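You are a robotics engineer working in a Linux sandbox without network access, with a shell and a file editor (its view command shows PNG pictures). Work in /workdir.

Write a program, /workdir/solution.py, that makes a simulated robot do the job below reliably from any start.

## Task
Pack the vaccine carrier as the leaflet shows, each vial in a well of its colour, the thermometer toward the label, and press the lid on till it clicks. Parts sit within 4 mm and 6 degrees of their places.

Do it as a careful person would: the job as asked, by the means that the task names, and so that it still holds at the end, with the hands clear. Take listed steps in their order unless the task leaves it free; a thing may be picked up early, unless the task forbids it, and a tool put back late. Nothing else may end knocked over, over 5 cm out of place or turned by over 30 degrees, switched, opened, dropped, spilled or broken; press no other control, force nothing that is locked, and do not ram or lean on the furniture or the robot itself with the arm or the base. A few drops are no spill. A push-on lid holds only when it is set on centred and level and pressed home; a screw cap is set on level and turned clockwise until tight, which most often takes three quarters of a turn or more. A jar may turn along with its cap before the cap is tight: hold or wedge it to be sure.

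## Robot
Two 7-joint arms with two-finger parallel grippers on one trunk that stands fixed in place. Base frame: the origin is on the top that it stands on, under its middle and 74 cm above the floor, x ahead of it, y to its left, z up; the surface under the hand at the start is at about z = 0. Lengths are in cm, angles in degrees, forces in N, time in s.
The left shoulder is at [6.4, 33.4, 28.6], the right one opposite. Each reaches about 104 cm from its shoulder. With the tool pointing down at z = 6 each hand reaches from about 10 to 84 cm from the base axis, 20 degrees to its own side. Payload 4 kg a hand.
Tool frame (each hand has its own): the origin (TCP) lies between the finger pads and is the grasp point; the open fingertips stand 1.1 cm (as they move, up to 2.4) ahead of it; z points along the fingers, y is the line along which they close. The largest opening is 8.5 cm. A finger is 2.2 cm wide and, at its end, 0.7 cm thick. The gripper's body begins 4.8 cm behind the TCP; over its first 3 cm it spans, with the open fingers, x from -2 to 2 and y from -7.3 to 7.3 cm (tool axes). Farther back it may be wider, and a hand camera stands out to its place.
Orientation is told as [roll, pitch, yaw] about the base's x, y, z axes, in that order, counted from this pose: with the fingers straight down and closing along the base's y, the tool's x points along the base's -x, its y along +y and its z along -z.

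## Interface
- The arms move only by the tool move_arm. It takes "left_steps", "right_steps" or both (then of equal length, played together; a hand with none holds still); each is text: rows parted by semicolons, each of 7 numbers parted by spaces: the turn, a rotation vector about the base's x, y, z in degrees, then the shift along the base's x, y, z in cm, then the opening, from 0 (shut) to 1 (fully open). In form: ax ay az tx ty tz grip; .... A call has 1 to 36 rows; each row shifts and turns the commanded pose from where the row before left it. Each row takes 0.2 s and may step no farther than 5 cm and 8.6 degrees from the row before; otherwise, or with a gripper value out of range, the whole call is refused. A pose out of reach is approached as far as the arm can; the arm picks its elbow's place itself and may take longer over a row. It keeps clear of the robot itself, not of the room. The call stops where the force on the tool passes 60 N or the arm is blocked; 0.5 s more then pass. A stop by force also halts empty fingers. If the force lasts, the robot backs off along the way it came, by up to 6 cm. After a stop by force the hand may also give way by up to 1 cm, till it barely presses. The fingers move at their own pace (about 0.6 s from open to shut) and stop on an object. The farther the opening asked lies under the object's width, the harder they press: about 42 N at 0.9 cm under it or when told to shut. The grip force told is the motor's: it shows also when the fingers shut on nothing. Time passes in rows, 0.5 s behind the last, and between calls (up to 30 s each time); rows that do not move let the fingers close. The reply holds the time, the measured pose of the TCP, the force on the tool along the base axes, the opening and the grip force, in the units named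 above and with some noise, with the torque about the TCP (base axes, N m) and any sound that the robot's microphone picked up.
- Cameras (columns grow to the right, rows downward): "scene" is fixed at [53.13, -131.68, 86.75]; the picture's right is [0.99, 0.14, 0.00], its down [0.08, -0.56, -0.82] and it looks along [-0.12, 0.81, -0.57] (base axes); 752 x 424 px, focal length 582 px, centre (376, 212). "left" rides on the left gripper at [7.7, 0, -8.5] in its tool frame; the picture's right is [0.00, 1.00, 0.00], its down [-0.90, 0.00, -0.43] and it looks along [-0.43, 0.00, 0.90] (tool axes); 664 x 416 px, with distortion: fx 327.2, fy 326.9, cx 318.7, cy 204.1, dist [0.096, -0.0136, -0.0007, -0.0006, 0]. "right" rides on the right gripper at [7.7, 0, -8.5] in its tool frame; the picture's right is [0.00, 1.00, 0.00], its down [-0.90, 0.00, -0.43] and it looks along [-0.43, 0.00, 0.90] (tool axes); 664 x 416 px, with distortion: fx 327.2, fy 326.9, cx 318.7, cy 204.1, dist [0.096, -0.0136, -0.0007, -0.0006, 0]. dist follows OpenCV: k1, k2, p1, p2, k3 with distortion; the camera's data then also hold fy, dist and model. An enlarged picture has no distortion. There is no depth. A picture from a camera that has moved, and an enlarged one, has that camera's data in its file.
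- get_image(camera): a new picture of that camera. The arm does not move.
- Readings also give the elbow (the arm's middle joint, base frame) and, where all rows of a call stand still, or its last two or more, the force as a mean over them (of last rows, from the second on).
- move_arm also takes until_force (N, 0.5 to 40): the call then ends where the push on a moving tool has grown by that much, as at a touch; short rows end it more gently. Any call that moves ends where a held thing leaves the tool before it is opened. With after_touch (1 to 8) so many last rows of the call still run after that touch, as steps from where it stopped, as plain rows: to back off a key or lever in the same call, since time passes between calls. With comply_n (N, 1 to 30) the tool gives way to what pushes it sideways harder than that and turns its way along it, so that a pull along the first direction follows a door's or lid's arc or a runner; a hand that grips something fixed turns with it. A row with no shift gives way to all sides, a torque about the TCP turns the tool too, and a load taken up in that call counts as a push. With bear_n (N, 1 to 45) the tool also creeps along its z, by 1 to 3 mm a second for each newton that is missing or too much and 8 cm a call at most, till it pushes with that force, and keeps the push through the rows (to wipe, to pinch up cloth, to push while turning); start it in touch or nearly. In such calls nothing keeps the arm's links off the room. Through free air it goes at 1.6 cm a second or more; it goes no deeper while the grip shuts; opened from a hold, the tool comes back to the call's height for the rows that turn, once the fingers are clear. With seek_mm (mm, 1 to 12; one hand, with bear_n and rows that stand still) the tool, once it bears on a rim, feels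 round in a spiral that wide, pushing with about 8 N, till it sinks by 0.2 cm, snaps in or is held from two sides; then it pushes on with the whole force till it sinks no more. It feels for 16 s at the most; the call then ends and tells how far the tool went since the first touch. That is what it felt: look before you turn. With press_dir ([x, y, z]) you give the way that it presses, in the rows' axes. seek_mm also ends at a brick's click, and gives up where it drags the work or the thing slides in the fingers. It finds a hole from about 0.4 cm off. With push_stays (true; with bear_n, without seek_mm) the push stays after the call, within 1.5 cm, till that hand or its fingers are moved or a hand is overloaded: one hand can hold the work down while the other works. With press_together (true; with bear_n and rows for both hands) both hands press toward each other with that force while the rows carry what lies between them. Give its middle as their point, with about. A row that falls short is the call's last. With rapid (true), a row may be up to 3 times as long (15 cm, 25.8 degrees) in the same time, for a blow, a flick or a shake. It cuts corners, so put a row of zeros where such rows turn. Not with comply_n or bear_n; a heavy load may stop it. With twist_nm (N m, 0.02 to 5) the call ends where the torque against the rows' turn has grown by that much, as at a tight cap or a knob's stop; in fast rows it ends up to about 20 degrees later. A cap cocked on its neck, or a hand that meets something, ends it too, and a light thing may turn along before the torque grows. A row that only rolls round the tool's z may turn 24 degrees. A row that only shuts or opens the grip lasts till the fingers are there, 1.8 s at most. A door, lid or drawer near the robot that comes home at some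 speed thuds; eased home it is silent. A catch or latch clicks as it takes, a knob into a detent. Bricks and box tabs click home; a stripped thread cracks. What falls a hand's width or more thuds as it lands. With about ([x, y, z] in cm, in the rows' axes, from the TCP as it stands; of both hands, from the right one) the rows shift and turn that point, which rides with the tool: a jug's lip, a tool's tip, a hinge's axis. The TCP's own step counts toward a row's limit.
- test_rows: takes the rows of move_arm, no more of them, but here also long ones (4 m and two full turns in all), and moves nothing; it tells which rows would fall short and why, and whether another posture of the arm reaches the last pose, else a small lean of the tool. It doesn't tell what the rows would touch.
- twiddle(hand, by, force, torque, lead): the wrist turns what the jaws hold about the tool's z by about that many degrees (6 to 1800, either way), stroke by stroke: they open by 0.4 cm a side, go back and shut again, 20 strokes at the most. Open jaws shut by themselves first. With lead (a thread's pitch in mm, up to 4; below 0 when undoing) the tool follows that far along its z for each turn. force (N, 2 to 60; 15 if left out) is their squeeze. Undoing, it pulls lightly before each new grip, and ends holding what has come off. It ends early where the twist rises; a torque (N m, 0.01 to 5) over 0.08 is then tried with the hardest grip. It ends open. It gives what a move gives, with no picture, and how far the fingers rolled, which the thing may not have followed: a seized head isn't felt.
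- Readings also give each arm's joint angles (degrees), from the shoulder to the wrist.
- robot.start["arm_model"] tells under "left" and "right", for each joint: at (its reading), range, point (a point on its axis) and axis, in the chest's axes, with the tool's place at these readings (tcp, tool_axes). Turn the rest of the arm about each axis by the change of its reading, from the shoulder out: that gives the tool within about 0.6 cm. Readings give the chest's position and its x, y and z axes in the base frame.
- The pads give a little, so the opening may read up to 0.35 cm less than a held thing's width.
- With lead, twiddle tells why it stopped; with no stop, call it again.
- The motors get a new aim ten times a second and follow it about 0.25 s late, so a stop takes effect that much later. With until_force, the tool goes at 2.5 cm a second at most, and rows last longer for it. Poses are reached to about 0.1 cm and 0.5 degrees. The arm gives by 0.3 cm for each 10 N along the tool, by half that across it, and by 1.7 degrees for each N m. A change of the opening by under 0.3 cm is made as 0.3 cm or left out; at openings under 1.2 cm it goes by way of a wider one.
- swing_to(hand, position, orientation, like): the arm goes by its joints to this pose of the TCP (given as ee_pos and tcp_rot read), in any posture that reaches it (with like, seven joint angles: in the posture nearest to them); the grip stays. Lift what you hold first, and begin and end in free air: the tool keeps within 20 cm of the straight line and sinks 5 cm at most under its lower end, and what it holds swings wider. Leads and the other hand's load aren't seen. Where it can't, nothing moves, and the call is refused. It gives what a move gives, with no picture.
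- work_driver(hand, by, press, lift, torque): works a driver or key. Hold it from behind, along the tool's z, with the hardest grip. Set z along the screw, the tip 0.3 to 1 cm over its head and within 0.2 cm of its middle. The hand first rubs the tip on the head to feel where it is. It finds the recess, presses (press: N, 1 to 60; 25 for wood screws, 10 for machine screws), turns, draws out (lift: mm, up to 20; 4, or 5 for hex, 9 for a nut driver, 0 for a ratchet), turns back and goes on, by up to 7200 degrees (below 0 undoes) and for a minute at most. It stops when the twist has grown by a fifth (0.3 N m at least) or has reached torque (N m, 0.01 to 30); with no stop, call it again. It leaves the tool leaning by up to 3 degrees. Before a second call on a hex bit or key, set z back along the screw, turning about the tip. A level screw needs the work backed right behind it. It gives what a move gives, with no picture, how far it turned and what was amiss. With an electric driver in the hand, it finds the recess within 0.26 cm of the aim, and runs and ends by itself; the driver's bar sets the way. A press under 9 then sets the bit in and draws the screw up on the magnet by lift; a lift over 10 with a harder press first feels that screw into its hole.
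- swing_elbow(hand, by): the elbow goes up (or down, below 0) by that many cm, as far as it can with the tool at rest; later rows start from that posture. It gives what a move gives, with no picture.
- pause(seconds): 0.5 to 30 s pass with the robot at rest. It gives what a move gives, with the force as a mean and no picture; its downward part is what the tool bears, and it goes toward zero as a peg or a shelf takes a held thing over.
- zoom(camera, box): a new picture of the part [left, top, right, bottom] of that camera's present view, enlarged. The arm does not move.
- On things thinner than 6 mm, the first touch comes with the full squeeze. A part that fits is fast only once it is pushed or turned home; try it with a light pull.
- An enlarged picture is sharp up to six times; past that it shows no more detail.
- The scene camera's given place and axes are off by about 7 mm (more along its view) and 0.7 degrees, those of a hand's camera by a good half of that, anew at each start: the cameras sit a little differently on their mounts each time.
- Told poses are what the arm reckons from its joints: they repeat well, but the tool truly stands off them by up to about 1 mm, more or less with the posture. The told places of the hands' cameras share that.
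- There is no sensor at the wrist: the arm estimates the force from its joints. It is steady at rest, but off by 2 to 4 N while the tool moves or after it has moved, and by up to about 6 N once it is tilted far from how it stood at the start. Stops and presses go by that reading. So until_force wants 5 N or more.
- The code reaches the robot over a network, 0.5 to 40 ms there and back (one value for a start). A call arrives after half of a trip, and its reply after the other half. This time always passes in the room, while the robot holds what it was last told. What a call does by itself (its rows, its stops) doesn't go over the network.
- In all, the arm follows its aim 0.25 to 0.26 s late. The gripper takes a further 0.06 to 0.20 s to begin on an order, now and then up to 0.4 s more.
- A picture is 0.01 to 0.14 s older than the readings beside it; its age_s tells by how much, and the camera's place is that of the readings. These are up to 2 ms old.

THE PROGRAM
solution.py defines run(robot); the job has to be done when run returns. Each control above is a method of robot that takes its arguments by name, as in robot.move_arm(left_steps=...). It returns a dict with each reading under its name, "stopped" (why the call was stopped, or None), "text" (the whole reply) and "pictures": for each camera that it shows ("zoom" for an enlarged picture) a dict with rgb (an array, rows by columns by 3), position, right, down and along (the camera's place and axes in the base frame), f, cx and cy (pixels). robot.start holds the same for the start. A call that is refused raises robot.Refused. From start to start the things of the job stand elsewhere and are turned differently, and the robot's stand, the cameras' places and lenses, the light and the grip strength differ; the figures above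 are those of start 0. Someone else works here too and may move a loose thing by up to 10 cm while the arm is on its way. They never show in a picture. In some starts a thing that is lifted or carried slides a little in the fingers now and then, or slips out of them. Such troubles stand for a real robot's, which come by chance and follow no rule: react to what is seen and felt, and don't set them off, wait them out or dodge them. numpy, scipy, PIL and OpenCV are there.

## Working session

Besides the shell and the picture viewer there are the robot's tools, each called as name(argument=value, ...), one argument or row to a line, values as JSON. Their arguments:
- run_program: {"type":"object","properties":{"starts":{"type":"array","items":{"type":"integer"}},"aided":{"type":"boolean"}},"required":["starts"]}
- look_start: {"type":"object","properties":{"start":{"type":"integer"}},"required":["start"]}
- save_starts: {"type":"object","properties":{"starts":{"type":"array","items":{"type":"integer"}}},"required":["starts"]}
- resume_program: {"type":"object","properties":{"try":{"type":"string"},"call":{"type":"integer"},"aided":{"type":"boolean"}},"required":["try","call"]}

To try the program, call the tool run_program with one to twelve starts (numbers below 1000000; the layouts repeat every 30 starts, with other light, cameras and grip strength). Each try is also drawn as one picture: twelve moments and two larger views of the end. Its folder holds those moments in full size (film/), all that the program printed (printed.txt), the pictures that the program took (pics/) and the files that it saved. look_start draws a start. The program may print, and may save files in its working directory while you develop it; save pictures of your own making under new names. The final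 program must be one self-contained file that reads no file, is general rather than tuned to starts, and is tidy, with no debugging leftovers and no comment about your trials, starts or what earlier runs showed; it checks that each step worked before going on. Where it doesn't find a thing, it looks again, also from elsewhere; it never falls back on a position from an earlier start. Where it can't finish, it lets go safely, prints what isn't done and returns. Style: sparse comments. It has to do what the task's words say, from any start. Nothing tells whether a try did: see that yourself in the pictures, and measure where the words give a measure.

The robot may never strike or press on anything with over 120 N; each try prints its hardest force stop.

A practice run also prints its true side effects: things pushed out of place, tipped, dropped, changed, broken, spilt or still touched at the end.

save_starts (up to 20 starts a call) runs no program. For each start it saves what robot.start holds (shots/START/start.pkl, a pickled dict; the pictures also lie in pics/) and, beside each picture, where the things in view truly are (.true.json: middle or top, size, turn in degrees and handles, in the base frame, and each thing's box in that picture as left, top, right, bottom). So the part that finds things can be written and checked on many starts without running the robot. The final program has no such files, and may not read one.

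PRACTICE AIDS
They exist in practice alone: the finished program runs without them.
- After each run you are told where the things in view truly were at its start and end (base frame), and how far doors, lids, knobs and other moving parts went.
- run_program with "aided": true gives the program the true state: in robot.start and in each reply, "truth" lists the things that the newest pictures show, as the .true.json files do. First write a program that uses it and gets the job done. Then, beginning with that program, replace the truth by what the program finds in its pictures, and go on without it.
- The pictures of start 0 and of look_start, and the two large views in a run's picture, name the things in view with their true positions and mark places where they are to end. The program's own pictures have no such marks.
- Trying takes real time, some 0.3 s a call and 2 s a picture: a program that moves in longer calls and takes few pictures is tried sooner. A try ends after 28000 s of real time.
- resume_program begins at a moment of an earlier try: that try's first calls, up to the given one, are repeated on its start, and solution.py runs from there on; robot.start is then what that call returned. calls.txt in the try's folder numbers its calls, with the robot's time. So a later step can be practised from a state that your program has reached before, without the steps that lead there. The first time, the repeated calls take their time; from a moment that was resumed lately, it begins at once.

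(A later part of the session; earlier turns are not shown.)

```bash
cd /workdir/runs/052_start10; grep -n "== \|SETBACK\|aside\|dropped\|short\|stock" log.txt | cut -c1-230 | head -40; awk '/STAGE/{c++} c>=1' log.txt | head -30 | cut -c1-200
```

```text
46:stock [('lid', 35.1, 8.6, 4.8, 0), ('ice ', 60.7, -46.2, 4.9, 0), ('ice ', 46.3, -26.8, 5.3, 0), ('ice ', 54.2, -35.8, 5.3, 0), ('ice ', 51.2, -30.4, 5.3, 0), ('vial', 10.4, -11.6, 3.7, 0), ('foam', 40.0, -52.9, 1.8, 0), ('ther
48:== plan ice pack [60.72, -46.16, 0.18] right 5.2 0 lean 12 0.0 tilt 0.0 
65:== plan ice pack [54.25, -35.82, 0.53] right 4.91 0 lean 0 0.0 tilt 0.0 
91:== plan ice pack [51.17, -30.42, 0.49] right 4.65 0 lean -12 0.0 tilt 0.0 
107:== plan ice pack [46.3, -26.81, 0.5] right 4.53 0 lean 12 0.0 tilt 0.0 
124:== plan vial insert [10.35, -11.6, 0.14] right 4.72 0 lean 12 0.0 tilt 0.0 
169:stock [('lid', 35.1, 8.6, 4.8, 0), ('foam', 39.9, -52.9, 1.9, 0), ('ther', 13.6, 7.4, 3.5, 0), ('vacc', 42.7, -16.8, 2.6, 0), ('vacc', 20.0, -0.1, 1.4, 90), ('dilu', 15.9, 14.3, 2.6, 0), ('dilu', 57.5, -4.3, 1.3, 84)] 1 1
171:== plan diluent vial [15.9, 14.35, 0.12] right 3.65 0 lean 19 0.0 tilt 0.0 
188:== plan vaccine vial [42.72, -16.84, 0.15] right 2.47 0 lean -19 0.0 tilt 0.0 
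205:== plan vaccine vial [17.54, -0.21, 1.41] right -13.02 0 lean 90 0.0 tilt 90.7 STAGE
211:   aside [4.12, 16.02, 1.26] 90.7
214:SETBACK the diluent vial cannot be reached
244:stock [('lid', 35.1, 8.6, 4.8, 0), ('foam', 40.0, -52.9, 1.9, 0), ('ther', 13.6, 7.4, 3.5, 0), ('vacc', 6.4, 16.9, 1.4, 92), ('dilu', 57.5, -4.3, 1.2, 82)] 1 1
246:== plan vaccine vial [4.04, 16.22, 1.45] right -0.67 0 lean 60 0.35 tilt 92.08 STAGE
252:   aside [15.15, 20.9, 0.0] 0.0
254:   short 1.94 6.63 [2.83, 16.9, 24.0] [0.9, 17.11, 24.0] [88.0, 57.0, -67.0, 89.0, 84.0, 117.0, -145.0] [126.0, 44.0, 85.0, 86.0, 47.0]
257:   short 8.5 4.7 [8.66, 16.53, 27.42] [0.9, 17.11, 24.0] [86.0, 45.0, -53.0, 92.0, 76.0, 105.0, -138.0] [126.0, 44.0, 85.0, 86.0, 47.0]
258:SETBACK the right arm was stopped: fell short
260:   aside [15.15, 20.9, 0.0] 0.0
262:   short 4.67 2.83 [5.16, 16.87, 25.91] [0.9, 17.11, 24.0] [88.0, 55.0, -64.0, 89.0, 84.0, 117.0, -144.0] [126.0, 44.0, 85.0, 86.0, 47.0]
265:   short 4.94 7.57 [5.64, 18.32, 24.69] [0.9, 17.11, 24.0] [91.0, 49.0, -50.0, 85.0, 75.0, 105.0, -140.0] [126.0, 44.0, 85.0, 86.0, 47.0]
266:SETBACK the right arm was stopped: fell short
268:   aside [15.15, 20.9, 0.0] 0.0
270:   short 2.49 3.6 [3.3, 17.71, 24.32] [0.9, 17.11, 24.0] [91.0, 57.0, -61.0, 85.0, 83.0, 117.0, -144.0] [126.0, 44.0, 85.0, 86.0, 47.0]
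273:   short 4.84 7.38 [5.55, 18.31, 24.65] [0.9, 17.11, 24.0] [91.0, 49.0, -50.0, 85.0, 75.0, 105.0, -140.0] [126.0, 44.0, 85.0, 86.0, 47.0]
274:SETBACK the right arm was stopped: fell short
276:   aside [15.15, 20.9, 0.0] 0.0
278:   short 2.44 3.5 [3.24, 17.7, 24.37] [0.9, 17.11, 24.0] [91.0, 57.0, -61.0, 85.0, 83.0, 117.0, -144.0] [126.0, 44.0, 85.0, 86.0, 47.0]
281:   short 7.39 4.21 [7.67, 16.77, 26.94] [0.9, 17.11, 24.0] [86.0, 48.0, -57.0, 91.0, 78.0, 109.0, -140.0] [126.0, 44.0, 85.0, 86.0, 47.0]
282:SETBACK the right arm was stopped: fell short
284:   aside [15.15, 20.9, 0.0] 0.0
286:   short 4.69 2.61 [5.21, 16.9, 25.85] [0.9, 17.11, 24.0] [88.0, 55.0, -63.0, 89.0, 83.0, 117.0, -144.0] [126.0, 44.0, 85.0, 86.0, 47.0]
289:   short 7.47 4.5 [7.78, 16.75, 26.88] [0.9, 17.11, 24.0] [86.0, 48.0, -56.0, 91.0, 78.0, 109.0, -140.0] [126.0, 44.0, 85.0, 86.0, 47.0]
290:SETBACK the right arm was stopped: fell short
292:   aside [15.15, 20.9, 0.0] 0.0
294:   short 4.82 2.9 [5.3, 16.9, 25.95] [0.9, 17.11, 24.0] [88.0, 54.0, -63.0, 89.0, 83.0, 117.0, -144.0] [126.0, 44.0, 85.0, 86.0, 47.0]
297:   short 8.47 4.8 [8.61, 16.58, 27.46] [0.9, 17.11, 24.0] [86.0, 45.0, -53.0, 92.0, 76.0, 105.0, -138.0] [126.0, 44.0, 85.0, 86.0, 47.0]
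298:SETBACK the right arm was stopped: fell short
300:   aside [15.15, 20.9, 0.0] 0.0
302:   short 4.7 2.63 [5.19, 16.92, 25.9] [0.9, 17.11, 24.0] [88.0, 55.0, -64.0, 89.0, 84.0, 117.0, -144.0] [126.0, 44.0, 85.0, 86.0, 47.0]
== plan vaccine vial [17.54, -0.21, 1.41] right -13.02 0 lean 90 0.0 tilt 90.7 STAGE
  #70 sight cpu 110.74 call 443 [46.0, 14.0, -26.0]
   sight 0.05 0.06 0.89 [27.0] e[-0.04,0.12,0.18]
  #71 sight cpu 110.87 call 445 [53.0, 32.0, -19.0]
   sight 0.08 0.36 0.85 [53.0] e[-0.09,0.16,0.18]
   grip 2.35 38.5
   aside [4.12, 16.02, 1.26] 90.7
   lower 6 0.13 [-0.04, 0.1] [3.7, 0.7, 0.2] w 2.35
-- snapshot 460
SETBACK the diluent vial cannot be reached
  #72 work cpu 113.31 call 461 [73.0, 34.0, -29.0]
  #73 views_from cpu 113.39 call 465 [4.0, -4.0, -18.0]
  #74 views_from cpu 113.45 call 467 [-14.0, -4.0, 2.0]
  #75 views_from cpu 113.5 call 469 [-14.0, -4.0, 2.0]
  #76 views_from cpu 113.56 call 471 [-2.0, -4.0, -10.0]
  #77 views_from cpu 113.61 call 473 [10.0, -4.0, -21.0]
  #78 views_from cpu 113.67 call 475 [23.0, -5.0, -35.0]
  #79 views_from cpu 113.72 call 477 [24.0, -5.0, -36.0]
   carrier [0.1, -0.01] 0.05 0.77 [328.0, 190.0, 14.0, 2.0, 53.0, 132.0, 257.0]
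  #80 views_from cpu 114.7 call 479 [42.0, -16.0, 44.0]
   carrier [0.01, 0.01] -0.16 0.83 [598.0]
   found lid [35.08, 8.59, 4.82] 0.0 0.83 3
   found foam pad [39.97, -52.89, 1.87] 0.0 0.93 4
   found thermometer [13.55, 7.43, 3.47] 0.0 0.71 3
   found vaccine vial [6.47, 16.9, 1.55] 95.23 0.93 2
   found diluent vial [57.55, -4.39, 0.99] 79.75 0.58 2
  #81 views_from cpu 124.11 call 481 [95.0, 18.0, 19.0]
  #82 views_from cpu 124.17 call 483 [79.0, 31.0, 5.0]
   way 2 3.85 [4.5, 3.9]
  #83 views_from cpu 124.25 call 485 [78.0, 33.0, -40.0]
```

View /workdir/runs/052_start10/film.png

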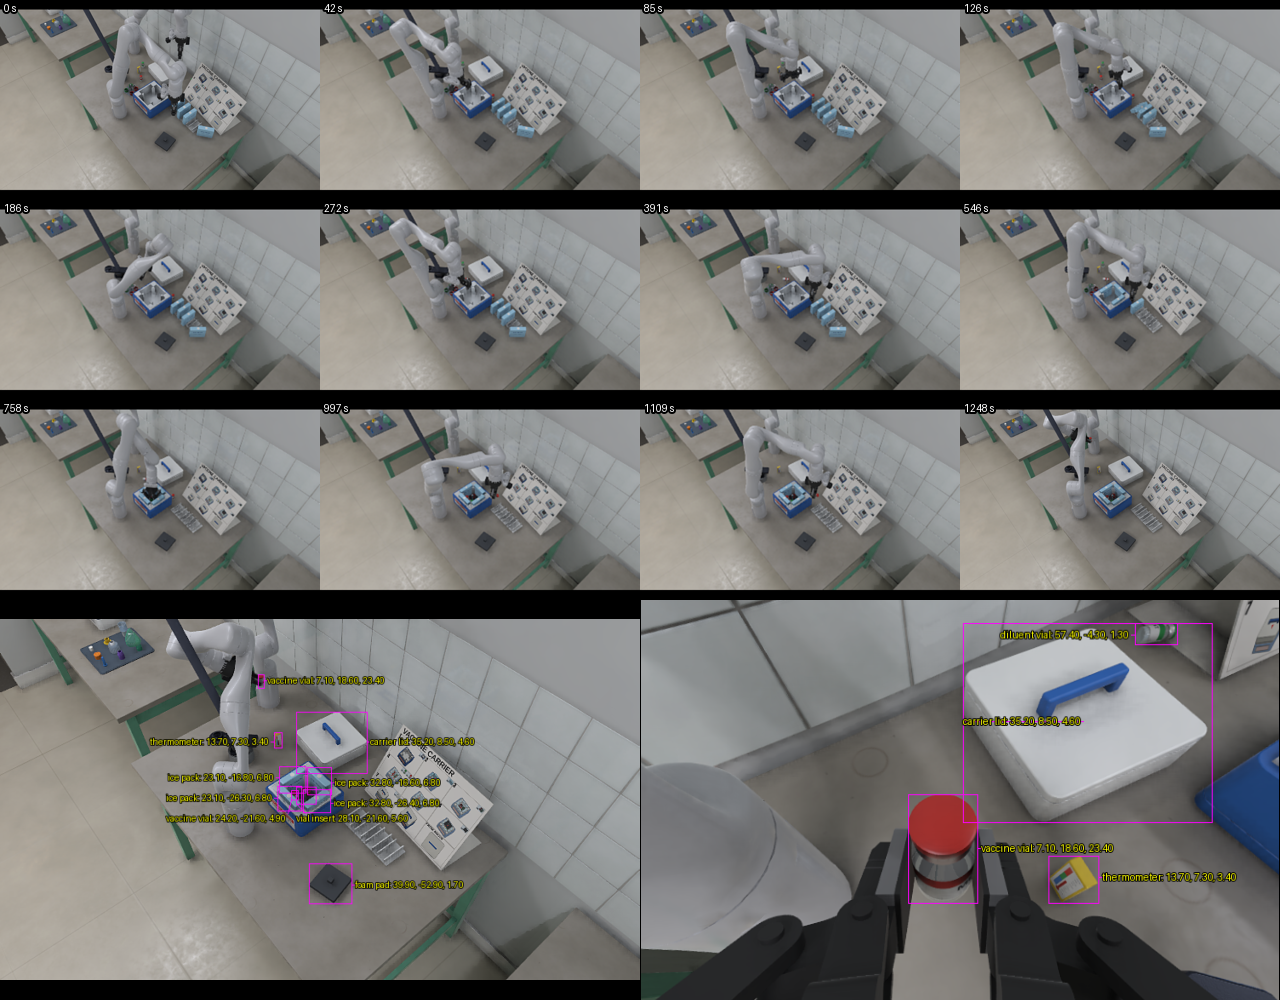

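```bash
cd /workdir/dev; wc -l *.py; cat a_core.py
```

```text
   382 a_core.py
   293 b_vision.py
    55 ba.py
    11 build.py
   147 c_things.py
    16 chk.py
   220 d_table.py
   266 e_plan.py
     2 ed.py
    32 ex1.py
    47 ex2.py
    58 ex_base.py
   493 f_job.py
    20 grid.py
    37 h.py
    10 lay.py
    17 lay2.py
     7 lg.py
    25 m_car.py
    24 m_col.py
    29 m_ins.py
    28 m_room.py
    12 m_room2.py
    60 meas.py
    13 mont.py
    20 plot_lay.py
    15 sl.py
    21 sm.py
    17 t1.py
     4 t10.py
    11 t11.py
     7 t12.py
    14 t13.py
    16 t14.py
    11 t15.py
    13 t16.py
    12 t17.py
    45 t18.py
    12 t19.py
    44 t2.py
    12 t20.py
    13 t21.py
     6 t22.py
     9 t23.py
    22 t24.py
     9 t25.py
    12 t26.py
    26 t27.py
     9 t28.py
    15 t29.py
    19 t3.py
    19 t30.py
     6 t31.py
    17 t32.py
     4 t33.py
     9 t34.py
    10 t35.py
    14 t36.py
    20 t37.py
    10 t38.py
    29 t39.py
    30 t4.py
     9 t40.py
     7 t41.py
    14 t42.py
    16 t43.py
    17 t44.py
    28 t45.py
    13 t46.py
    10 t47.py
    16 t48.py
    14 t49.py
    12 t5.py
    23 t50.py
    12 t6.py
    18 t7.py
     9 t8.py
    39 t9.py
   128 t_aided.py
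    32 t_base.py
    32 t_drop.py
    19 t_exp1.py
    23 t_exp2.py
    15 t_exp3.py
    15 t_exp4.py
    26 t_exp5.py
    18 t_exp6.py
    23 t_exp7.py
    34 t_exp8.py
    21 t_exp9.py
    27 t_survey.py
     7 unused.py
    12 v1.py
    63 z_dev.py
  3638 total
"""Packs the vaccine carrier as its leaflet shows: four ice packs, the insert, four vials, the
thermometer, the foam pad and the lid. Lengths are in cm, angles in degrees, poses 4x4 matrices."""
import heapq
import itertools
from contextlib import suppress
from dataclasses import dataclass, replace
from functools import lru_cache, partial

import cv2
import numpy as np
from scipy.ndimage import distance_transform_edt, gaussian_filter1d
from scipy.spatial import ConvexHull
from scipy.spatial.transform import Rotation


class Setback(Exception):
    """A step went wrong and may be tried anew."""


# ---------------------------------------------------------------- poses

def shift(x=0.0, y=0.0, z=0.0):
    T = np.eye(4)
    T[:3, 3] = x, y, z
    return T


def turn(x=0.0, y=0.0, z=0.0):
    T = np.eye(4)
    T[:3, :3] = cv2.Rodrigues(np.radians([x, y, z]).astype(float))[0]
    return T


def inv(T):
    return np.linalg.inv(T)


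def carry(T, points):
    return np.asarray(points, float) @ T[:3, :3].T + T[:3, 3]


def unit(v):
    return v / np.maximum(np.linalg.norm(v, axis=-1, keepdims=True), 1e-9)


def wrap(angle, period=360.0):
    return (angle + period / 2) % period - period / 2


def heading(v):
    return np.degrees(np.arctan2(v[1], v[0]))


def included_angle(a, b, opposite):
    return np.degrees(np.arccos((a ** 2 + b ** 2 - opposite ** 2) / (2 * a * b)))


def rotvec(T):
    return Rotation.from_matrix(T[:3, :3]).as_rotvec(degrees=True)


def tilt_of(T):
    return np.degrees(np.arccos(np.clip(T[2, 2], -1, 1)))


def apart(A, B):
    return np.linalg.norm(A[:3, 3] - B[:3, 3]), np.linalg.norm(rotvec(A @ inv(B)))


def spread(A, B):
    return np.linalg.norm(A[:2, 3] - B[:2, 3])


def at_height(T, z):
    return shift(z=z - T[2, 3]) @ T


def level(T):
    return shift(*T[:3, 3]) @ turn(z=heading(T[:3, 0]))


def quarter_turns(T):
    return [T @ turn(z=a) for a in range(0, 360, 90)]


DOWN = np.diag([-1.0, 1.0, -1.0, 1.0])


def tool(yaw, lean=0.0):
    """Fingers down; a positive lean tips the wrist away from the camera's side."""
    return turn(z=yaw) @ turn(y=lean) @ DOWN


def yaw_of(T):
    return heading(T[:3, 1]) - 90


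# ---------------------------------------------------------------- solids

@dataclass(eq=False)
class Block:
    """A box with its upright edges rounded by `corner` and the others by `edge`. A hole is no
    solid: it is the patch that interrupts its colour."""
    pose: np.ndarray
    half: tuple
    corner: float = 0.0
    edge: float = 0.0
    colour: str = None
    hole: bool = False

    def moved(self, T):
        return replace(self, pose=T @ self.pose)

    def local(self, points):
        return (points - self.pose[:3, 3]) @ self.pose[:3, :3]

    def distance(self, points):
        q = np.abs(self.local(points)) - self.half
        flat = q[..., :2] + self.corner
        side = np.linalg.norm(np.maximum(flat, 0), axis=-1) + np.minimum(flat.max(-1), 0) - self.corner
        return np.hypot(np.maximum(side, 0), np.maximum(q[..., 2], 0)) + np.minimum(np.maximum(side, q[..., 2]), 0)

    def hull(self):
        around, up = np.radians(np.meshgrid(np.arange(5, 360, 10), [-89, -65, -45, -25, -1, 1, 25, 45, 65, 89]))
        flat = np.stack([np.cos(around), np.sin(around), 0 * up], -1).reshape(-1, 3)
        up = up.reshape(-1, 1)
        core = np.subtract(self.half, [self.corner, self.corner, self.edge]) * np.sign(flat + up * [0, 0, 1])
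        rounding = flat * (self.corner - self.edge * (1 - np.cos(up))) + self.edge * np.sin(up) * [0, 0, 1]
        return carry(self.pose, core + rounding)

    def skin(self, gap=1.5):
        axes = [np.linspace(-h, h, int(2 * h / gap) + 2) for h in self.half]
        points = np.array(list(itertools.product(*axes)))
        points = points[(np.abs(points) >= np.array(self.half) - 1e-6).any(1)]
        core = np.array(self.half[:2]) - self.corner
        inner = np.clip(points[:, :2], -core, core)
        out = points[:, :2] - inner
        points[:, :2] = inner + unit(out) * np.minimum(np.linalg.norm(out, axis=1), self.corner)[:, None]
        return carry(self.pose, points)


def block(length, width, low, high, x=0.0, y=0.0, **style):
    return Block(shift(x, y, (low + high) / 2), (length / 2, width / 2, (high - low) / 2), **style)


def cylinder(radius, low, high, x=0.0, y=0.0, **style):
    return block(2 * radius, 2 * radius, low, high, x, y, corner=radius, **style)


def placed(blocks, T):
    return [b.moved(T) for b in blocks]


def clearance(points, obstacles, enough=6.0):
    low, high, room = points.min(0), points.max(0), enough
    for b in obstacles:
        reach = np.abs(b.pose[:3, :3]) @ b.half + room
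        if not b.hole and (b.pose[:3, 3] + reach > low).all() and (b.pose[:3, 3] - reach < high).all():
            room = min(room, b.distance(points).min())
            if room < -0.5:
                break
    return room


def hits(blocks, eye, rays):
    """For each block and ray, how far from the eye the ray enters the block (inf if it misses)."""
    poses = np.array([b.pose for b in blocks])
    half, corner = np.array([b.half for b in blocks])[:, None], np.array([[b.corner] for b in blocks])
    p, d = (eye - poses[:, None, :3, 3]) @ poses[:, :3, :3], rays @ poses[:, :3, :3] + 1e-9
    a, b = (-half - p) / d, (half - p) / d
    enter, leave = np.minimum(a, b).max(2), np.maximum(a, b).min(2)
    p, d, core = p[..., :2], d[..., :2], half[..., :2] - corner[..., None]
    at = p + enter[..., None] * d
    rounded, q = (np.abs(at) > core).all(2) & (corner > 0), p - np.sign(at) * core
    pace, nearest = (d * d).sum(2), -(q * d).sum(2)
    root = np.sqrt(np.maximum(nearest ** 2 - pace * ((q * q).sum(2) - corner ** 2), 0))
    enter = np.where(rounded, np.maximum(enter, (nearest - root) / pace), enter)
    leave = np.where(rounded, np.minimum(leave, (nearest + root) / pace), leave)
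    return np.where((enter < leave) & (leave > 0), enter, np.inf)


# ---------------------------------------------------------------- the robot

FULL_OPENING = 8.5
UPPER_ARM, FOREARM, WRIST = 42.08, 31.43, 30.95
MAST = [cylinder(5.0, 0, 7.5), block(19, 5.4, 7.5, 11, x=-2.7),
        cylinder(2.4, 0, 66).moved(shift(z=10) @ turn(y=-15)), block(14, 16, 76, 94, x=-13)]
HAND_BODY = np.vstack([b.skin(2.0) for b in (
    cylinder(3.8, -14, -6.5), cylinder(4.8, -36, -14), block(4, 3.6, -11.5, -7.2, x=8.4),
    block(5, 9, -19, -15, x=6.5), block(3, 4, -14, -8, x=-4.6))])


def tip_depth(opening):
    """How far the fingertips stand ahead of the TCP."""
    return 1.1 + np.sqrt(5.75 ** 2 - (opening / 2 - 0.565) ** 2) - 4.4


def finger_outline(opening):
    """Rows of half width, distance from the middle and depth along the back of a finger."""
    tip, pad = tip_depth(opening), opening / 2
    return np.array([[1.1, pad, tip], [1.1, pad + 0.7, tip], [1.1, pad + 0.8, tip - 1.8], [1.3, pad + 1.6, tip - 3.7],
                     [1.3, pad + 3.0, tip - 4.6], [0.9, 6.1 + 0.14 * opening, -6.5], [0.9, 6.1 + 0.14 * opening, -8.5]])


def finger_hulls(opening):
    """Convex pieces that cover the fingers as the hand's camera sees them."""
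    tip, pad = tip_depth(opening), opening / 2
    outline = finger_outline(opening)
    pieces = [outline[:4], [*outline[3:6] + [0.5, 0, 0], [1.95, pad, tip - 3.9], [1.95, 0.8, -6.5]]]
    pieces[0] = [*pieces[0], [1.1, pad, tip - 3.9]]
    return [np.vstack([np.multiply(piece, [sx, sy, 1]) for sx in (1, -1)]) for piece in pieces for sy in (1, -1)]


@lru_cache
def hand_points(opening):
    outline = finger_outline(opening)
    t = np.linspace(0, len(outline) - 1, 3 * len(outline) - 2)
    back = np.column_stack([np.interp(t, np.arange(len(outline)), c) for c in outline.T])
    link = np.linspace([1.95, opening / 2 + 1.2, tip_depth(opening) - 4.0], [1.95, 2.0, -7.7], 4)
    quarter = np.vstack([back, link, back * [0, 1, 1]])
    return np.vstack([quarter * [sx, sy, 1] for sx in (1, -1) for sy in (1, -1)] + [HAND_BODY])


def camera_pose(picture):
    T = shift(*picture['position'])
    T[:3, :3] = Rotation.from_matrix(np.transpose([picture[k] for k in ('right', 'down', 'along')])).as_matrix()
    return T


def straight(A, B, step=4.5, twist=8.0):
    gap, angle = apart(A, B)
    count = max(1, int(np.ceil(max(gap / step, angle / twist))))
    w, path = rotvec(B @ inv(A)), []
    for t in np.linspace(0, 1, count + 1)[1:]:
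        T = turn(*(w * t)) @ A
        T[:3, 3] = A[:3, 3] + t * (B[:3, 3] - A[:3, 3])
        path.append(T)
    return path


class Arm:
    def __init__(self, robot, side):
        self.robot, self.side = robot, side
        self.sign = 1 if side == 'right' else -1
        self.shoulder = np.add(robot.start['chest position'], robot.start['arm_model'][side]['point'][1])
        x, y, z = self.shoulder
        self.base = [cylinder(5.2, 0, z - 8, x, y), cylinder(7.0, z - 8, z + 42, x, y)]
        self.opening = FULL_OPENING
        self.mount, self.calibrated, self.table_colour = np.eye(4), False, None
        self.heard, self.dropped, self.failed_grasps = '', False, []
        self.note(robot.start)
        self.lens = inv(self.pose) @ camera_pose(robot.start['pictures'][side])

    def note(self, reply):
        key = self.side + '_'
        self.pose = shift(*reply[key + 'ee_pos']) @ DOWN
        self.pose[:3, :3] = Rotation.from_euler('xyz', reply[key + 'tcp_rot'], degrees=True).as_matrix() @ DOWN[:3, :3]
        self.joints = np.array(reply[key + 'joint angles'])
        self.force = np.array(reply[key + 'contact_force'])
        self.width, self.squeeze = reply[key + 'grip_width'], reply[key + 'grasp_force']
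        self.heard += reply['text']
        self.elbows = getattr(self, 'elbows', []) + [reply[key + 'elbow']]  #D
        self.dropped |= 'left the tool' in (reply['stopped'] or '')
        return reply['stopped']

    def posture(self, T):
        """Bearing of the wrist, shoulder, elbow and wrist bend and wrist roll with the elbow up; None beyond reach."""
        d = T[:3, 3] - WRIST * T[:3, 2] - self.shoulder
        span = np.linalg.norm(d)
        if not UPPER_ARM - FOREARM + 1 < span < UPPER_ARM + FOREARM:
            return None
        elbow = 180 - included_angle(UPPER_ARM, FOREARM, span)
        lift = np.degrees(np.arccos(d[2] / span)) - included_angle(UPPER_ARM, span, FOREARM)
        M = inv(turn(z=heading(d)) @ turn(y=lift + elbow)) @ T
        return heading(d), lift, elbow, tilt_of(M), -heading([-M[2, 0], M[2, 1]]) % 360

    def slack(self, T):
        """Degrees by which the tightest joint stays clear of its stop."""
        posture = self.posture(T)
        if posture is None:
            return -90.0
        _, _, elbow, bend, roll = posture
        return min(145 - elbow, elbow - 12, 117 - bend, bend - 10, 162 - abs(roll - 180))

    def route(self, A, B, turning=None):
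        """Poses from A to B that keep the wrist within its range and away from the shoulder.
        `turning` confines the hand's turn to that stretch of the way."""
        ends = []
        for T in (A, B):
            d = T[:3, 3] - WRIST * T[:3, 2] - self.shoulder
            bearing, posture = heading(d), self.posture(T)
            roll = posture[4] if posture else (yaw_of(T) - bearing) % 360
            if T is self.pose:
                roll += 360 * round((180 + self.sign * self.joints[6] - roll) / 360)
            yaw = bearing + roll + wrap(yaw_of(T) - bearing - roll)
            ends.append((d, bearing, yaw, rotvec(turn(z=-yaw) @ T @ DOWN)))
        (d0, a0, yaw0, w0), (d1, a1, yaw1, w1) = ends
        r0, r1 = np.hypot(*d0[:2]), np.hypot(*d1[:2])

        def along(t):
            if abs(a1 - a0) > 80:
                bearing, radius = a0 + t * (a1 - a0), r0 + t * (r1 - r0)
            else:
                d = d0 + t * (d1 - d0)
                bearing, radius = heading(d), max(np.hypot(*d[:2]), min(r0, r1))
            s = np.interp(t, turning, (0, 1)) if turning else t
            yaw = yaw0 + s * (yaw1 - yaw0) if turning else bearing + (yaw0 - a0) * (1 - s) + (yaw1 - a1) * s
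            T = turn(z=yaw) @ turn(*(w0 + s * (w1 - w0))) @ DOWN
            T[:3, 3] = self.shoulder + radius * turn(z=bearing)[:3, 0] + WRIST * T[:3, 2]
            T[2, 3] = A[2, 3] + t * (B[2, 3] - A[2, 3])
            return T

        t = np.linspace(0, 1, 25)
        coarse = [along(x) for x in t]
        cost = np.cumsum([0] + [max(*np.divide(apart(P, Q), (4.0, 7.5)), 1e-6) for P, Q in zip(coarse, coarse[1:])])
        return [along(x) for x in np.interp(np.linspace(0, cost[-1], int(cost[-1]) + 2)[1:], cost, t)]

    def rows(self, path, start):
        steps = ([*rotvec(B @ inv(A)), *(B[:3, 3] - A[:3, 3]), self.opening / FULL_OPENING]
                 for A, B in zip([start] + path, path))
        return {self.side + '_steps': '; '.join(' '.join(f'{x:.4f}' for x in row) for row in steps)}

    def play(self, path, start, **guards):
        """Plays the poses in one call and returns why the arm was stopped, if it was."""
        return self.note(self.robot.move_arm(**self.rows(path, start), **guards))

    def follow(self, path, **guards):
        for first in range(0, len(path), 30):
            part = path[first:first + 30]
            part = straight(self.pose, part[0], 4.8, 8.4) + part[1:]
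            stopped = self.play(part[:36], self.pose, **guards)
            if stopped:
                return stopped
            gap, angle = apart(self.pose, part[-1])
            if gap > 1.5 or angle > 5:
                log('   short', gap, angle, self.pose[:3, 3], part[-1][:3, 3], self.joints.round(), np.round(self.posture(part[-1]) or 0))  #D
                return 'fell short'
        return None

    def line(self, T, step=4.0, **guards):
        return self.follow(straight(self.pose, T, step), **guards)

    def settle(self, T, gap=0.04, angle=0.3):
        for _ in range(3):
            off = apart(self.pose, T)
            if off[0] < gap and off[1] < angle:
                break
            stopped = self.line(T)
            if stopped:
                return stopped
        return None

    def set_fingers(self, opening):
        self.opening = float(np.clip(opening, 0, FULL_OPENING))
        stopped = self.follow([self.pose] * 2)
        self.dropped = False
        return stopped

    def swing(self, T):
        """Goes by the joints to a pose whose tool lies in the arm's plane, and ends with the elbow up."""
        bearing, lift, elbow, bend, roll = self.posture(T)
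        like = np.array([self.sign * bearing, lift, 0, elbow, 0, bend, self.sign * (roll - 180)])
        angles = Rotation.from_matrix((T @ DOWN)[:3, :3]).as_euler('xyz', degrees=True)
        return self.note(self.robot.swing_to(hand=self.side, position=T[:3, 3].tolist(),
                                             orientation=angles.tolist(), like=like.tolist()))

    def polar(self, bearing, radius, height, roll=180.0, outward=0.0):
        """The pose with the wrist at this bearing and radius and the fingers tipped outward."""
        T = turn(z=bearing) @ turn(y=-outward) @ tool(roll)
        wrist = [*self.shoulder[:2], height + WRIST] + radius * turn(z=bearing)[:3, 0]
        return shift(*(wrist + WRIST * T[:3, 2])) @ T

    def failures_at(self, grasp):
        return sum(np.less(apart(grasp, failed), (2, 20)).all() for failed in self.failed_grasps)

    def look(self):
        return View(self.robot.get_image(camera=self.side)['pictures'][self.side], self)

    def reaches(self, path):
        with suppress(self.robot.Refused):
            return 'every row is in reach' in self.robot.test_rows(**self.rows(path, self.pose))['text']
        return False
```

```bash
cd /workdir/dev; cat e_plan.py
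```

```text
# ---------------------------------------------------------------- planning

CRUISE = 24.0
FINGER_ROOM = 1.6
SNUG = -0.25                # the hand's model is a little larger than the hand


@dataclass(eq=False)
class Plan:
    merit: float
    arm: Arm
    thing: Thing
    grip: Grip
    grasp: np.ndarray
    opening: float
    seat: Seat = None
    in_seat: np.ndarray = None


def backed(T, distance):
    """The pose moved as nearly upward as the plane between the fingers allows."""
    return shift(*distance * unit([0, 0, 1] - T[2, 1] * T[:3, 1])) @ T


def entry(T):
    """Where the hand begins its way down to this pose: straight above it, unless it leans far."""
    return at_height(T @ shift(z=-15 * (tilt_of(T @ DOWN) > 28)), CRUISE)


def ease(table, arms, T, opening, obstacles, least):
    """For each arm that can come down to this pose, how comfortably it does so."""
    hand = carry(T, hand_points(opening))
    slack = {arm: min(arm.slack(T), arm.slack(entry(T))) for arm in arms}
    if max(slack.values()) < 2 or hand[:, 2].min() < 0.1:
        return {}
    room = 2.5
    for pose in (T, backed(T, 3), backed(T, 6), *straight(backed(T, 6), entry(T), 9)):
        room = clearance(carry(pose, hand_points(opening)), obstacles, room)
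        if room < least:
            return {}
    merit = -2.0 / (room - least + 0.3) + 0.3 * clearance(hand, table.leaflet, 5.0) - 0.25 * table.overreach(hand)
    return {arm: merit + 0.08 * min(s, 18) for arm, s in slack.items() if s >= 2}


def pickings(table, arms, thing, T, span):
    """Arm, opening and merit for taking the thing at this pose; the fingers open less in a tight spot."""
    obstacles = table.solids(thing) + table.racks * (not thing.upright)
    for room, least, cost in ((FINGER_ROOM, 0.0, 0), (0.8, SNUG, 6)):
        eases = ease(table, arms, T, span + room, obstacles, least)
        if eases:
            return [(arm, span + room, merit - cost - 3.0 * arm.failures_at(T) + 3.0 * (arm.side == 'right'))
                    for arm, merit in eases.items()]
    return []


def plans(table, arms, things, seats):
    """The ways to bring one of the things to one of the seats, best first. A plan without a seat
    only stands a thing up or takes it out of a tight spot, so that it can be gripped anew."""
    ways = []
    for kind in dict.fromkeys(thing.kind for thing in things):
        for rank, grip in enumerate(kind.grips):
            grasps, puts = {facing: kind.grasp(grip, facing) for facing in range(0, 360, kind.facing)}, []
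            fitting = [seat for seat in seats if seat.kind is kind and not grip.width]
            for seat, (facing, G) in itertools.product(fitting, grasps.items()):
                put = shift(z=grip.short) @ table.place_of(seat) @ G
                puts += [(seat, facing, arm, 0.5 * (merit - grip.short) - kind.choosy * rank)
                         for arm, merit in ease(table, arms, put, kind.width, table.solids(*things), SNUG).items()]
            for thing, (facing, G) in itertools.product([t for t in things if t.kind is kind], grasps.items()):
                if abs((thing.pose @ G)[2, 1]) > (0.8 if kind is ice_pack else 0.35 if kind.period > 15 else 0.14):
                    continue
                for arm, opening, merit in pickings(table, arms, thing, thing.pose @ G, kind.span(grip)):
                    ways += [Plan(merit + more, arm, thing, grip, G, opening, seat, turn(z=final - facing))
                             for seat, final, by, more in puts if by is arm and (final - facing) % kind.period == 0]
                    if not thing.regripped:
                        ways.append(Plan(merit - 5.0 - 0.1 * rank - 12 * grip.makeshift, arm, thing, grip, G, opening))
    return sorted(ways, key=lambda plan: -plan.merit)


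def resting_place(table, arm, thing, in_hand, shunned=()):
    """The roomiest pose on the table, away from the shunned things, at which the held thing can be set down:
    upright if the grip allows it, else lying so that the next grip will."""
    solids = table.solids() + table.racks + table.wall

    def roominess(pose):
        skin = carry(pose, thing.kind.skin)
        room = clearance(skin, solids, 10.0)
        away = sum(min(spread(pose, other.middle), 35) for other in shunned)
        return 0.4 * room + 0.3 * away - 0.1 * tilt_of(pose) - 0.3 * table.overreach(skin) if room > 1 else -np.inf

    def comfort(pose):
        eases = ease(table, [arm], pose @ inv(in_hand), round(arm.width + 1, 1), solids, 0.0)
        return eases.get(arm, -np.inf) + roominess(pose)

    def promising(laid):
        return laid.upright or any(not plan.grip.makeshift for plan in plans(table, [arm], [laid], []))

    grid = (table.holder(carrier).pose @ shift(x, y) for x, y in itertools.product(range(-48, 49, 3), repeat=2))
    spots = [T for T in grid if not table.overreach(T[None, :3, 3], 0.0) and clearance(T[None, :3, 3], solids) > 2]
    spots = sorted(spots, key=lambda spot: -roominess(spot))[:40:2]
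    places = [spot @ turn(z=a) for spot in spots for a in range(0, 360, 30)]
    if not thing.upright:
        rest = inv(level(thing.middle)) @ thing.pose
        places += [place @ shift(z=-carry(rest, thing.kind.skin)[:, 2].min()) @ rest for place in places]
    comforts = [(comfort(pose), pose) for pose in [thing.pose, *places]]
    return next((pose for merit, pose in sorted(comforts, key=lambda pair: -pair[0])
                 if merit > -np.inf and promising(Thing(thing.kind, pose))), thing.pose)


def way(table, arm, A, B, points):
    """The path from A to B that best keeps the points, given in the tool's frame, clear; None if none does."""
    obstacles = table.solids()

    def strain(path):
        room = min(clearance(carry(T, points), obstacles, 2.5) for T in path)
        return (np.inf if room < least else 2.5 - room + 0.4 * max(0, 2 - min(arm.slack(T) for T in path))
                + 0.3 * max(table.overreach(carry(T, points)) for T in path))

    def options():
        direct = arm.route(A, B)
        yield direct
        yield from (arm.route(A, B, turning) for turning in ((0.5, 1), (0, 0.5)))
        middle, aside = direct[len(direct) // 2], unit(np.cross(B[:3, 3] - A[:3, 3], [0, 0, 1]))
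        for up, out in ((0, 12), (0, -12), (14, 0), (14, 12), (14, -12)):
            via = shift(*(out * aside + [0, 0, up])) @ middle
            yield arm.route(A, via) + arm.route(via, B)
        for hub in (carry(thing.pose, [0, 0, 30]) for thing in table.packed[:1]):
            first, second = (shift(*(hub - T[:3, 3])) @ T for T in (A, B))
            yield arm.route(A, first) + arm.route(first, second) + arm.route(second, B)

    least = min(0.5, *(clearance(carry(T, points), obstacles) - 0.3 for T in (A, B)))
    unavoidable, tried = strain([A, B]), []
    for path in options():
        tried.append((strain(path) + 0.1 * len(tried), path))
        if tried[-1][0] < unavoidable + 0.1 * len(tried) + 0.1:
            break
    cost, path = min(tried, key=lambda option: option[0])
    log('   way', len(tried), unavoidable, [round(float(t[0]), 1) for t in tried]) if cost > 1.2 else 0  #D
    return path if cost < unavoidable + 4 else None


def vantage(table, arm, point, distance, bearing, lean, leeway):
    """A pose from which the hand's camera looks at the point, from near this bearing, or None."""
    for offset in sorted(range(-leeway, leeway + 1, 15), key=abs):
        T = shift(*point) @ tool(bearing + 180 + offset, lean) @ shift(*-carry(arm.lens, [0, 0, distance]))
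        hand = carry(T, hand_points(FULL_OPENING))
        off_the_wall = clearance(hand, table.wall) > 0 or not table.overreach(hand)
        if arm.slack(T) > 4 and clearance(hand, table.solids()) > 3 and off_the_wall:
            return T
    return None


# ---------------------------------------------------------------- a toppled ice pack
# It is too wide for the fingers, so it is dragged to a free place and tipped up onto its foot.

FOOTPRINT = block(9.5, 10.5, 0.5, 2.3, corner=0.5).skin()


def lying(thing):
    """The level frame on the table under the pack, with x pointing from its cap to its foot."""
    return shift(*thing.middle[:2, 3]) @ turn(z=heading(-thing.pose[:3, 2]))


@lru_cache
def raising(facing):
    """The poses, in that frame, that come up to the pack, tip it up and leave it. One open finger
    hooks the cap end while the other presses the foot end down, and the pack rolls on its round edge."""
    def hand(angle, lag, depth, lead):
        radius, span = 0.53, FULL_OPENING * turn(y=lag)[:3, 0]
        hook = [radius - 1.0 - span[0], 0, 2.8 + span[2] - radius]
        axis = shift(5.0 - radius + radius * np.radians(angle) + lead, 0, radius - depth) @ turn(y=angle)
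        return (shift(*carry(axis, hook)) @ turn(y=min(angle - lag, 58)) @ shift(FULL_OPENING / 2)
                @ tool(facing) @ shift(z=-tip_depth(FULL_OPENING)))

    rows, *columns = np.transpose([
        (0, 0, 3, 0, 0), (2, 0, 3, 0.9, 0.27), (5, 0, 12.2, 0.9, 0.27), (7, 7, 12.2, 0.9, 0.77),
        (15, 40, 12.2, 0.9, 0.77), (21, 62, 12.2, 0.35, 0.4), (29, 94, 12.2, 0.3, 0.4)])
    tipping = [hand(*(np.interp(row, rows, column) for column in columns)) for row in range(30)]
    leaving = [shift(x, 0, z) @ tipping[-1] for x, z in ((0, 0.7), (0.4, 1.6), (1.5, 3), (2.5, 6), (3, 10), (3, 14))]
    return [hand(0, 3, -0.2, lead) for lead in (-1.0, -0.7, -0.35, 0)], tipping, leaving


def raiser(arms, place, obstacles, margin):
    """The arm and the facing with which a pack that lies here can be tipped up, or None."""
    for arm, facing in itertools.product(arms, (90, -90)):
        coming, tipping, leaving = raising(facing)
        poses = [place @ T for T in (leaving[-1], *tipping[::-4], coming[0], shift(z=8) @ coming[0], entry(coming[0]))]
        if (all(arm.slack(T) > 3 + 4 * margin for T in poses)
                and clearance(carry(place @ shift(4), FOOTPRINT), obstacles, 3) > 0.2 + margin
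                and all(clearance(carry(T, hand_points(FULL_OPENING)), obstacles, 3) > 0.2 + margin for T in poses)):
            return arm, facing
    return None


def drags(table, here, obstacles):
    """Yields, easiest first, the places to which a pack that lies here can be dragged: each with
    the room around it, and a function that returns the way there."""
    cell, ticks = 0.5, np.arange(-96, 97)
    floor = carry(here, np.stack([*np.meshgrid(cell * ticks, cell * ticks, indexing='ij'), np.ones((193, 193))], -1))
    free = np.min([b.distance(floor) for b in obstacles if not b.hole], axis=0) > 0
    field = cell * (distance_transform_edt(free) - distance_transform_edt(~free) + 0.5 - free)
    outside = (floor[..., :2] @ table.fence[:, :2].T + table.fence[:, 2]).max(-1) > 5
    rims = [np.round(carry(turn(z=15 * k), FOOTPRINT)[:, :2] / cell).astype(int).T + 96 for k in range(24)]
    moves = [(3 * i, 3 * j, 0) for i in (-1, 0, 1) for j in (-1, 0, 1) if i or j] + [(0, 0, 1), (0, 0, -1)]

    @lru_cache(None)
    def room(i, j, k):
        if max(abs(i), abs(j)) > 78 or outside[i + 96, j + 96]:
            return -np.inf
        return field[rims[k][0] + i, rims[k][1] + j].min()

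    def place(i, j, k):
        return here @ shift(cell * i, cell * j) @ turn(z=15 * k)

    def trace(node):
        return [] if node is None else trace(came_from[node]) + [place(*node)]

    queue, came_from = [(0.0, (0, 0, 0), None)], {}
    while queue:
        cost, node, before = heapq.heappop(queue)
        if node not in came_from:
            came_from[node] = before
            yield place(*node), room(*node), partial(trace, node)
            for i, j, k in moves:
                after = node[0] + i, node[1] + j, (node[2] + k) % 24
                if after not in came_from and room(*after) >= min(0, room(*node)):
                    effort = (np.hypot(i, j) + 2 * abs(k)) * (1 + 4 * np.exp(-room(*after)))
                    heapq.heappush(queue, (cost + effort, after, node))


def dragger(arms, places, height, obstacles):
    """The arm, its pose relative to the pack, and the first stretch of these places that it can drag it through.
    The open fingertips press on the pack's diagonal, far enough apart to turn it."""
    def free(arm, G, place):
        return all(arm.slack(T) > 3 and clearance(carry(T, hand_points(FULL_OPENING)), obstacles, 1) > 0.3
                   for T in (place @ G, shift(z=8) @ place @ G, entry(place @ G)))

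    strokes = []
    for lean, arm, facing in itertools.product((0, 15, -15, 28, -28), arms, range(45, 360, 90)):
        tips = shift(z=height + 1.1 * abs(np.sin(np.radians(lean)))) @ tool(facing, lean)
        G = tips @ shift(z=-tip_depth(FULL_OPENING))
        stretch = list(itertools.takewhile(partial(free, arm, G), places))
        strokes.append((arm, G, stretch))
        if len(stretch) == len(places):
            break
    return max(strokes, key=lambda stroke: len(stroke[2]))


def drag_for(table, arms, thing, obstacles, flat):
    """A stroke toward where the pack can be tipped up, or, if it rests on something, into the open."""
    here = lying(thing)
    height = thing.middle[2, 3] + 1.4 / max(abs(thing.pose[2, 1]), 0.5)
    beneath = [] if flat else [b for b in obstacles if b.distance(carry(here, FOOTPRINT)).min() < 0]

    def serves(place, margin):
        return raiser(arms, place, obstacles, margin) if flat else clearance(carry(place, FOOTPRINT), beneath) > margin

    for margin in (1.2, 0.3):
        goals = (trace for place, room, trace in drags(table, here, [b for b in obstacles if b not in beneath])
                 if room > margin and serves(place, margin))
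        for trace in itertools.islice(goals, 0, 200, 20):
            arm, hold, places = dragger(arms, trace(), height, obstacles)
            if len(places) > 1:
                return arm, hold, places
    return None
```

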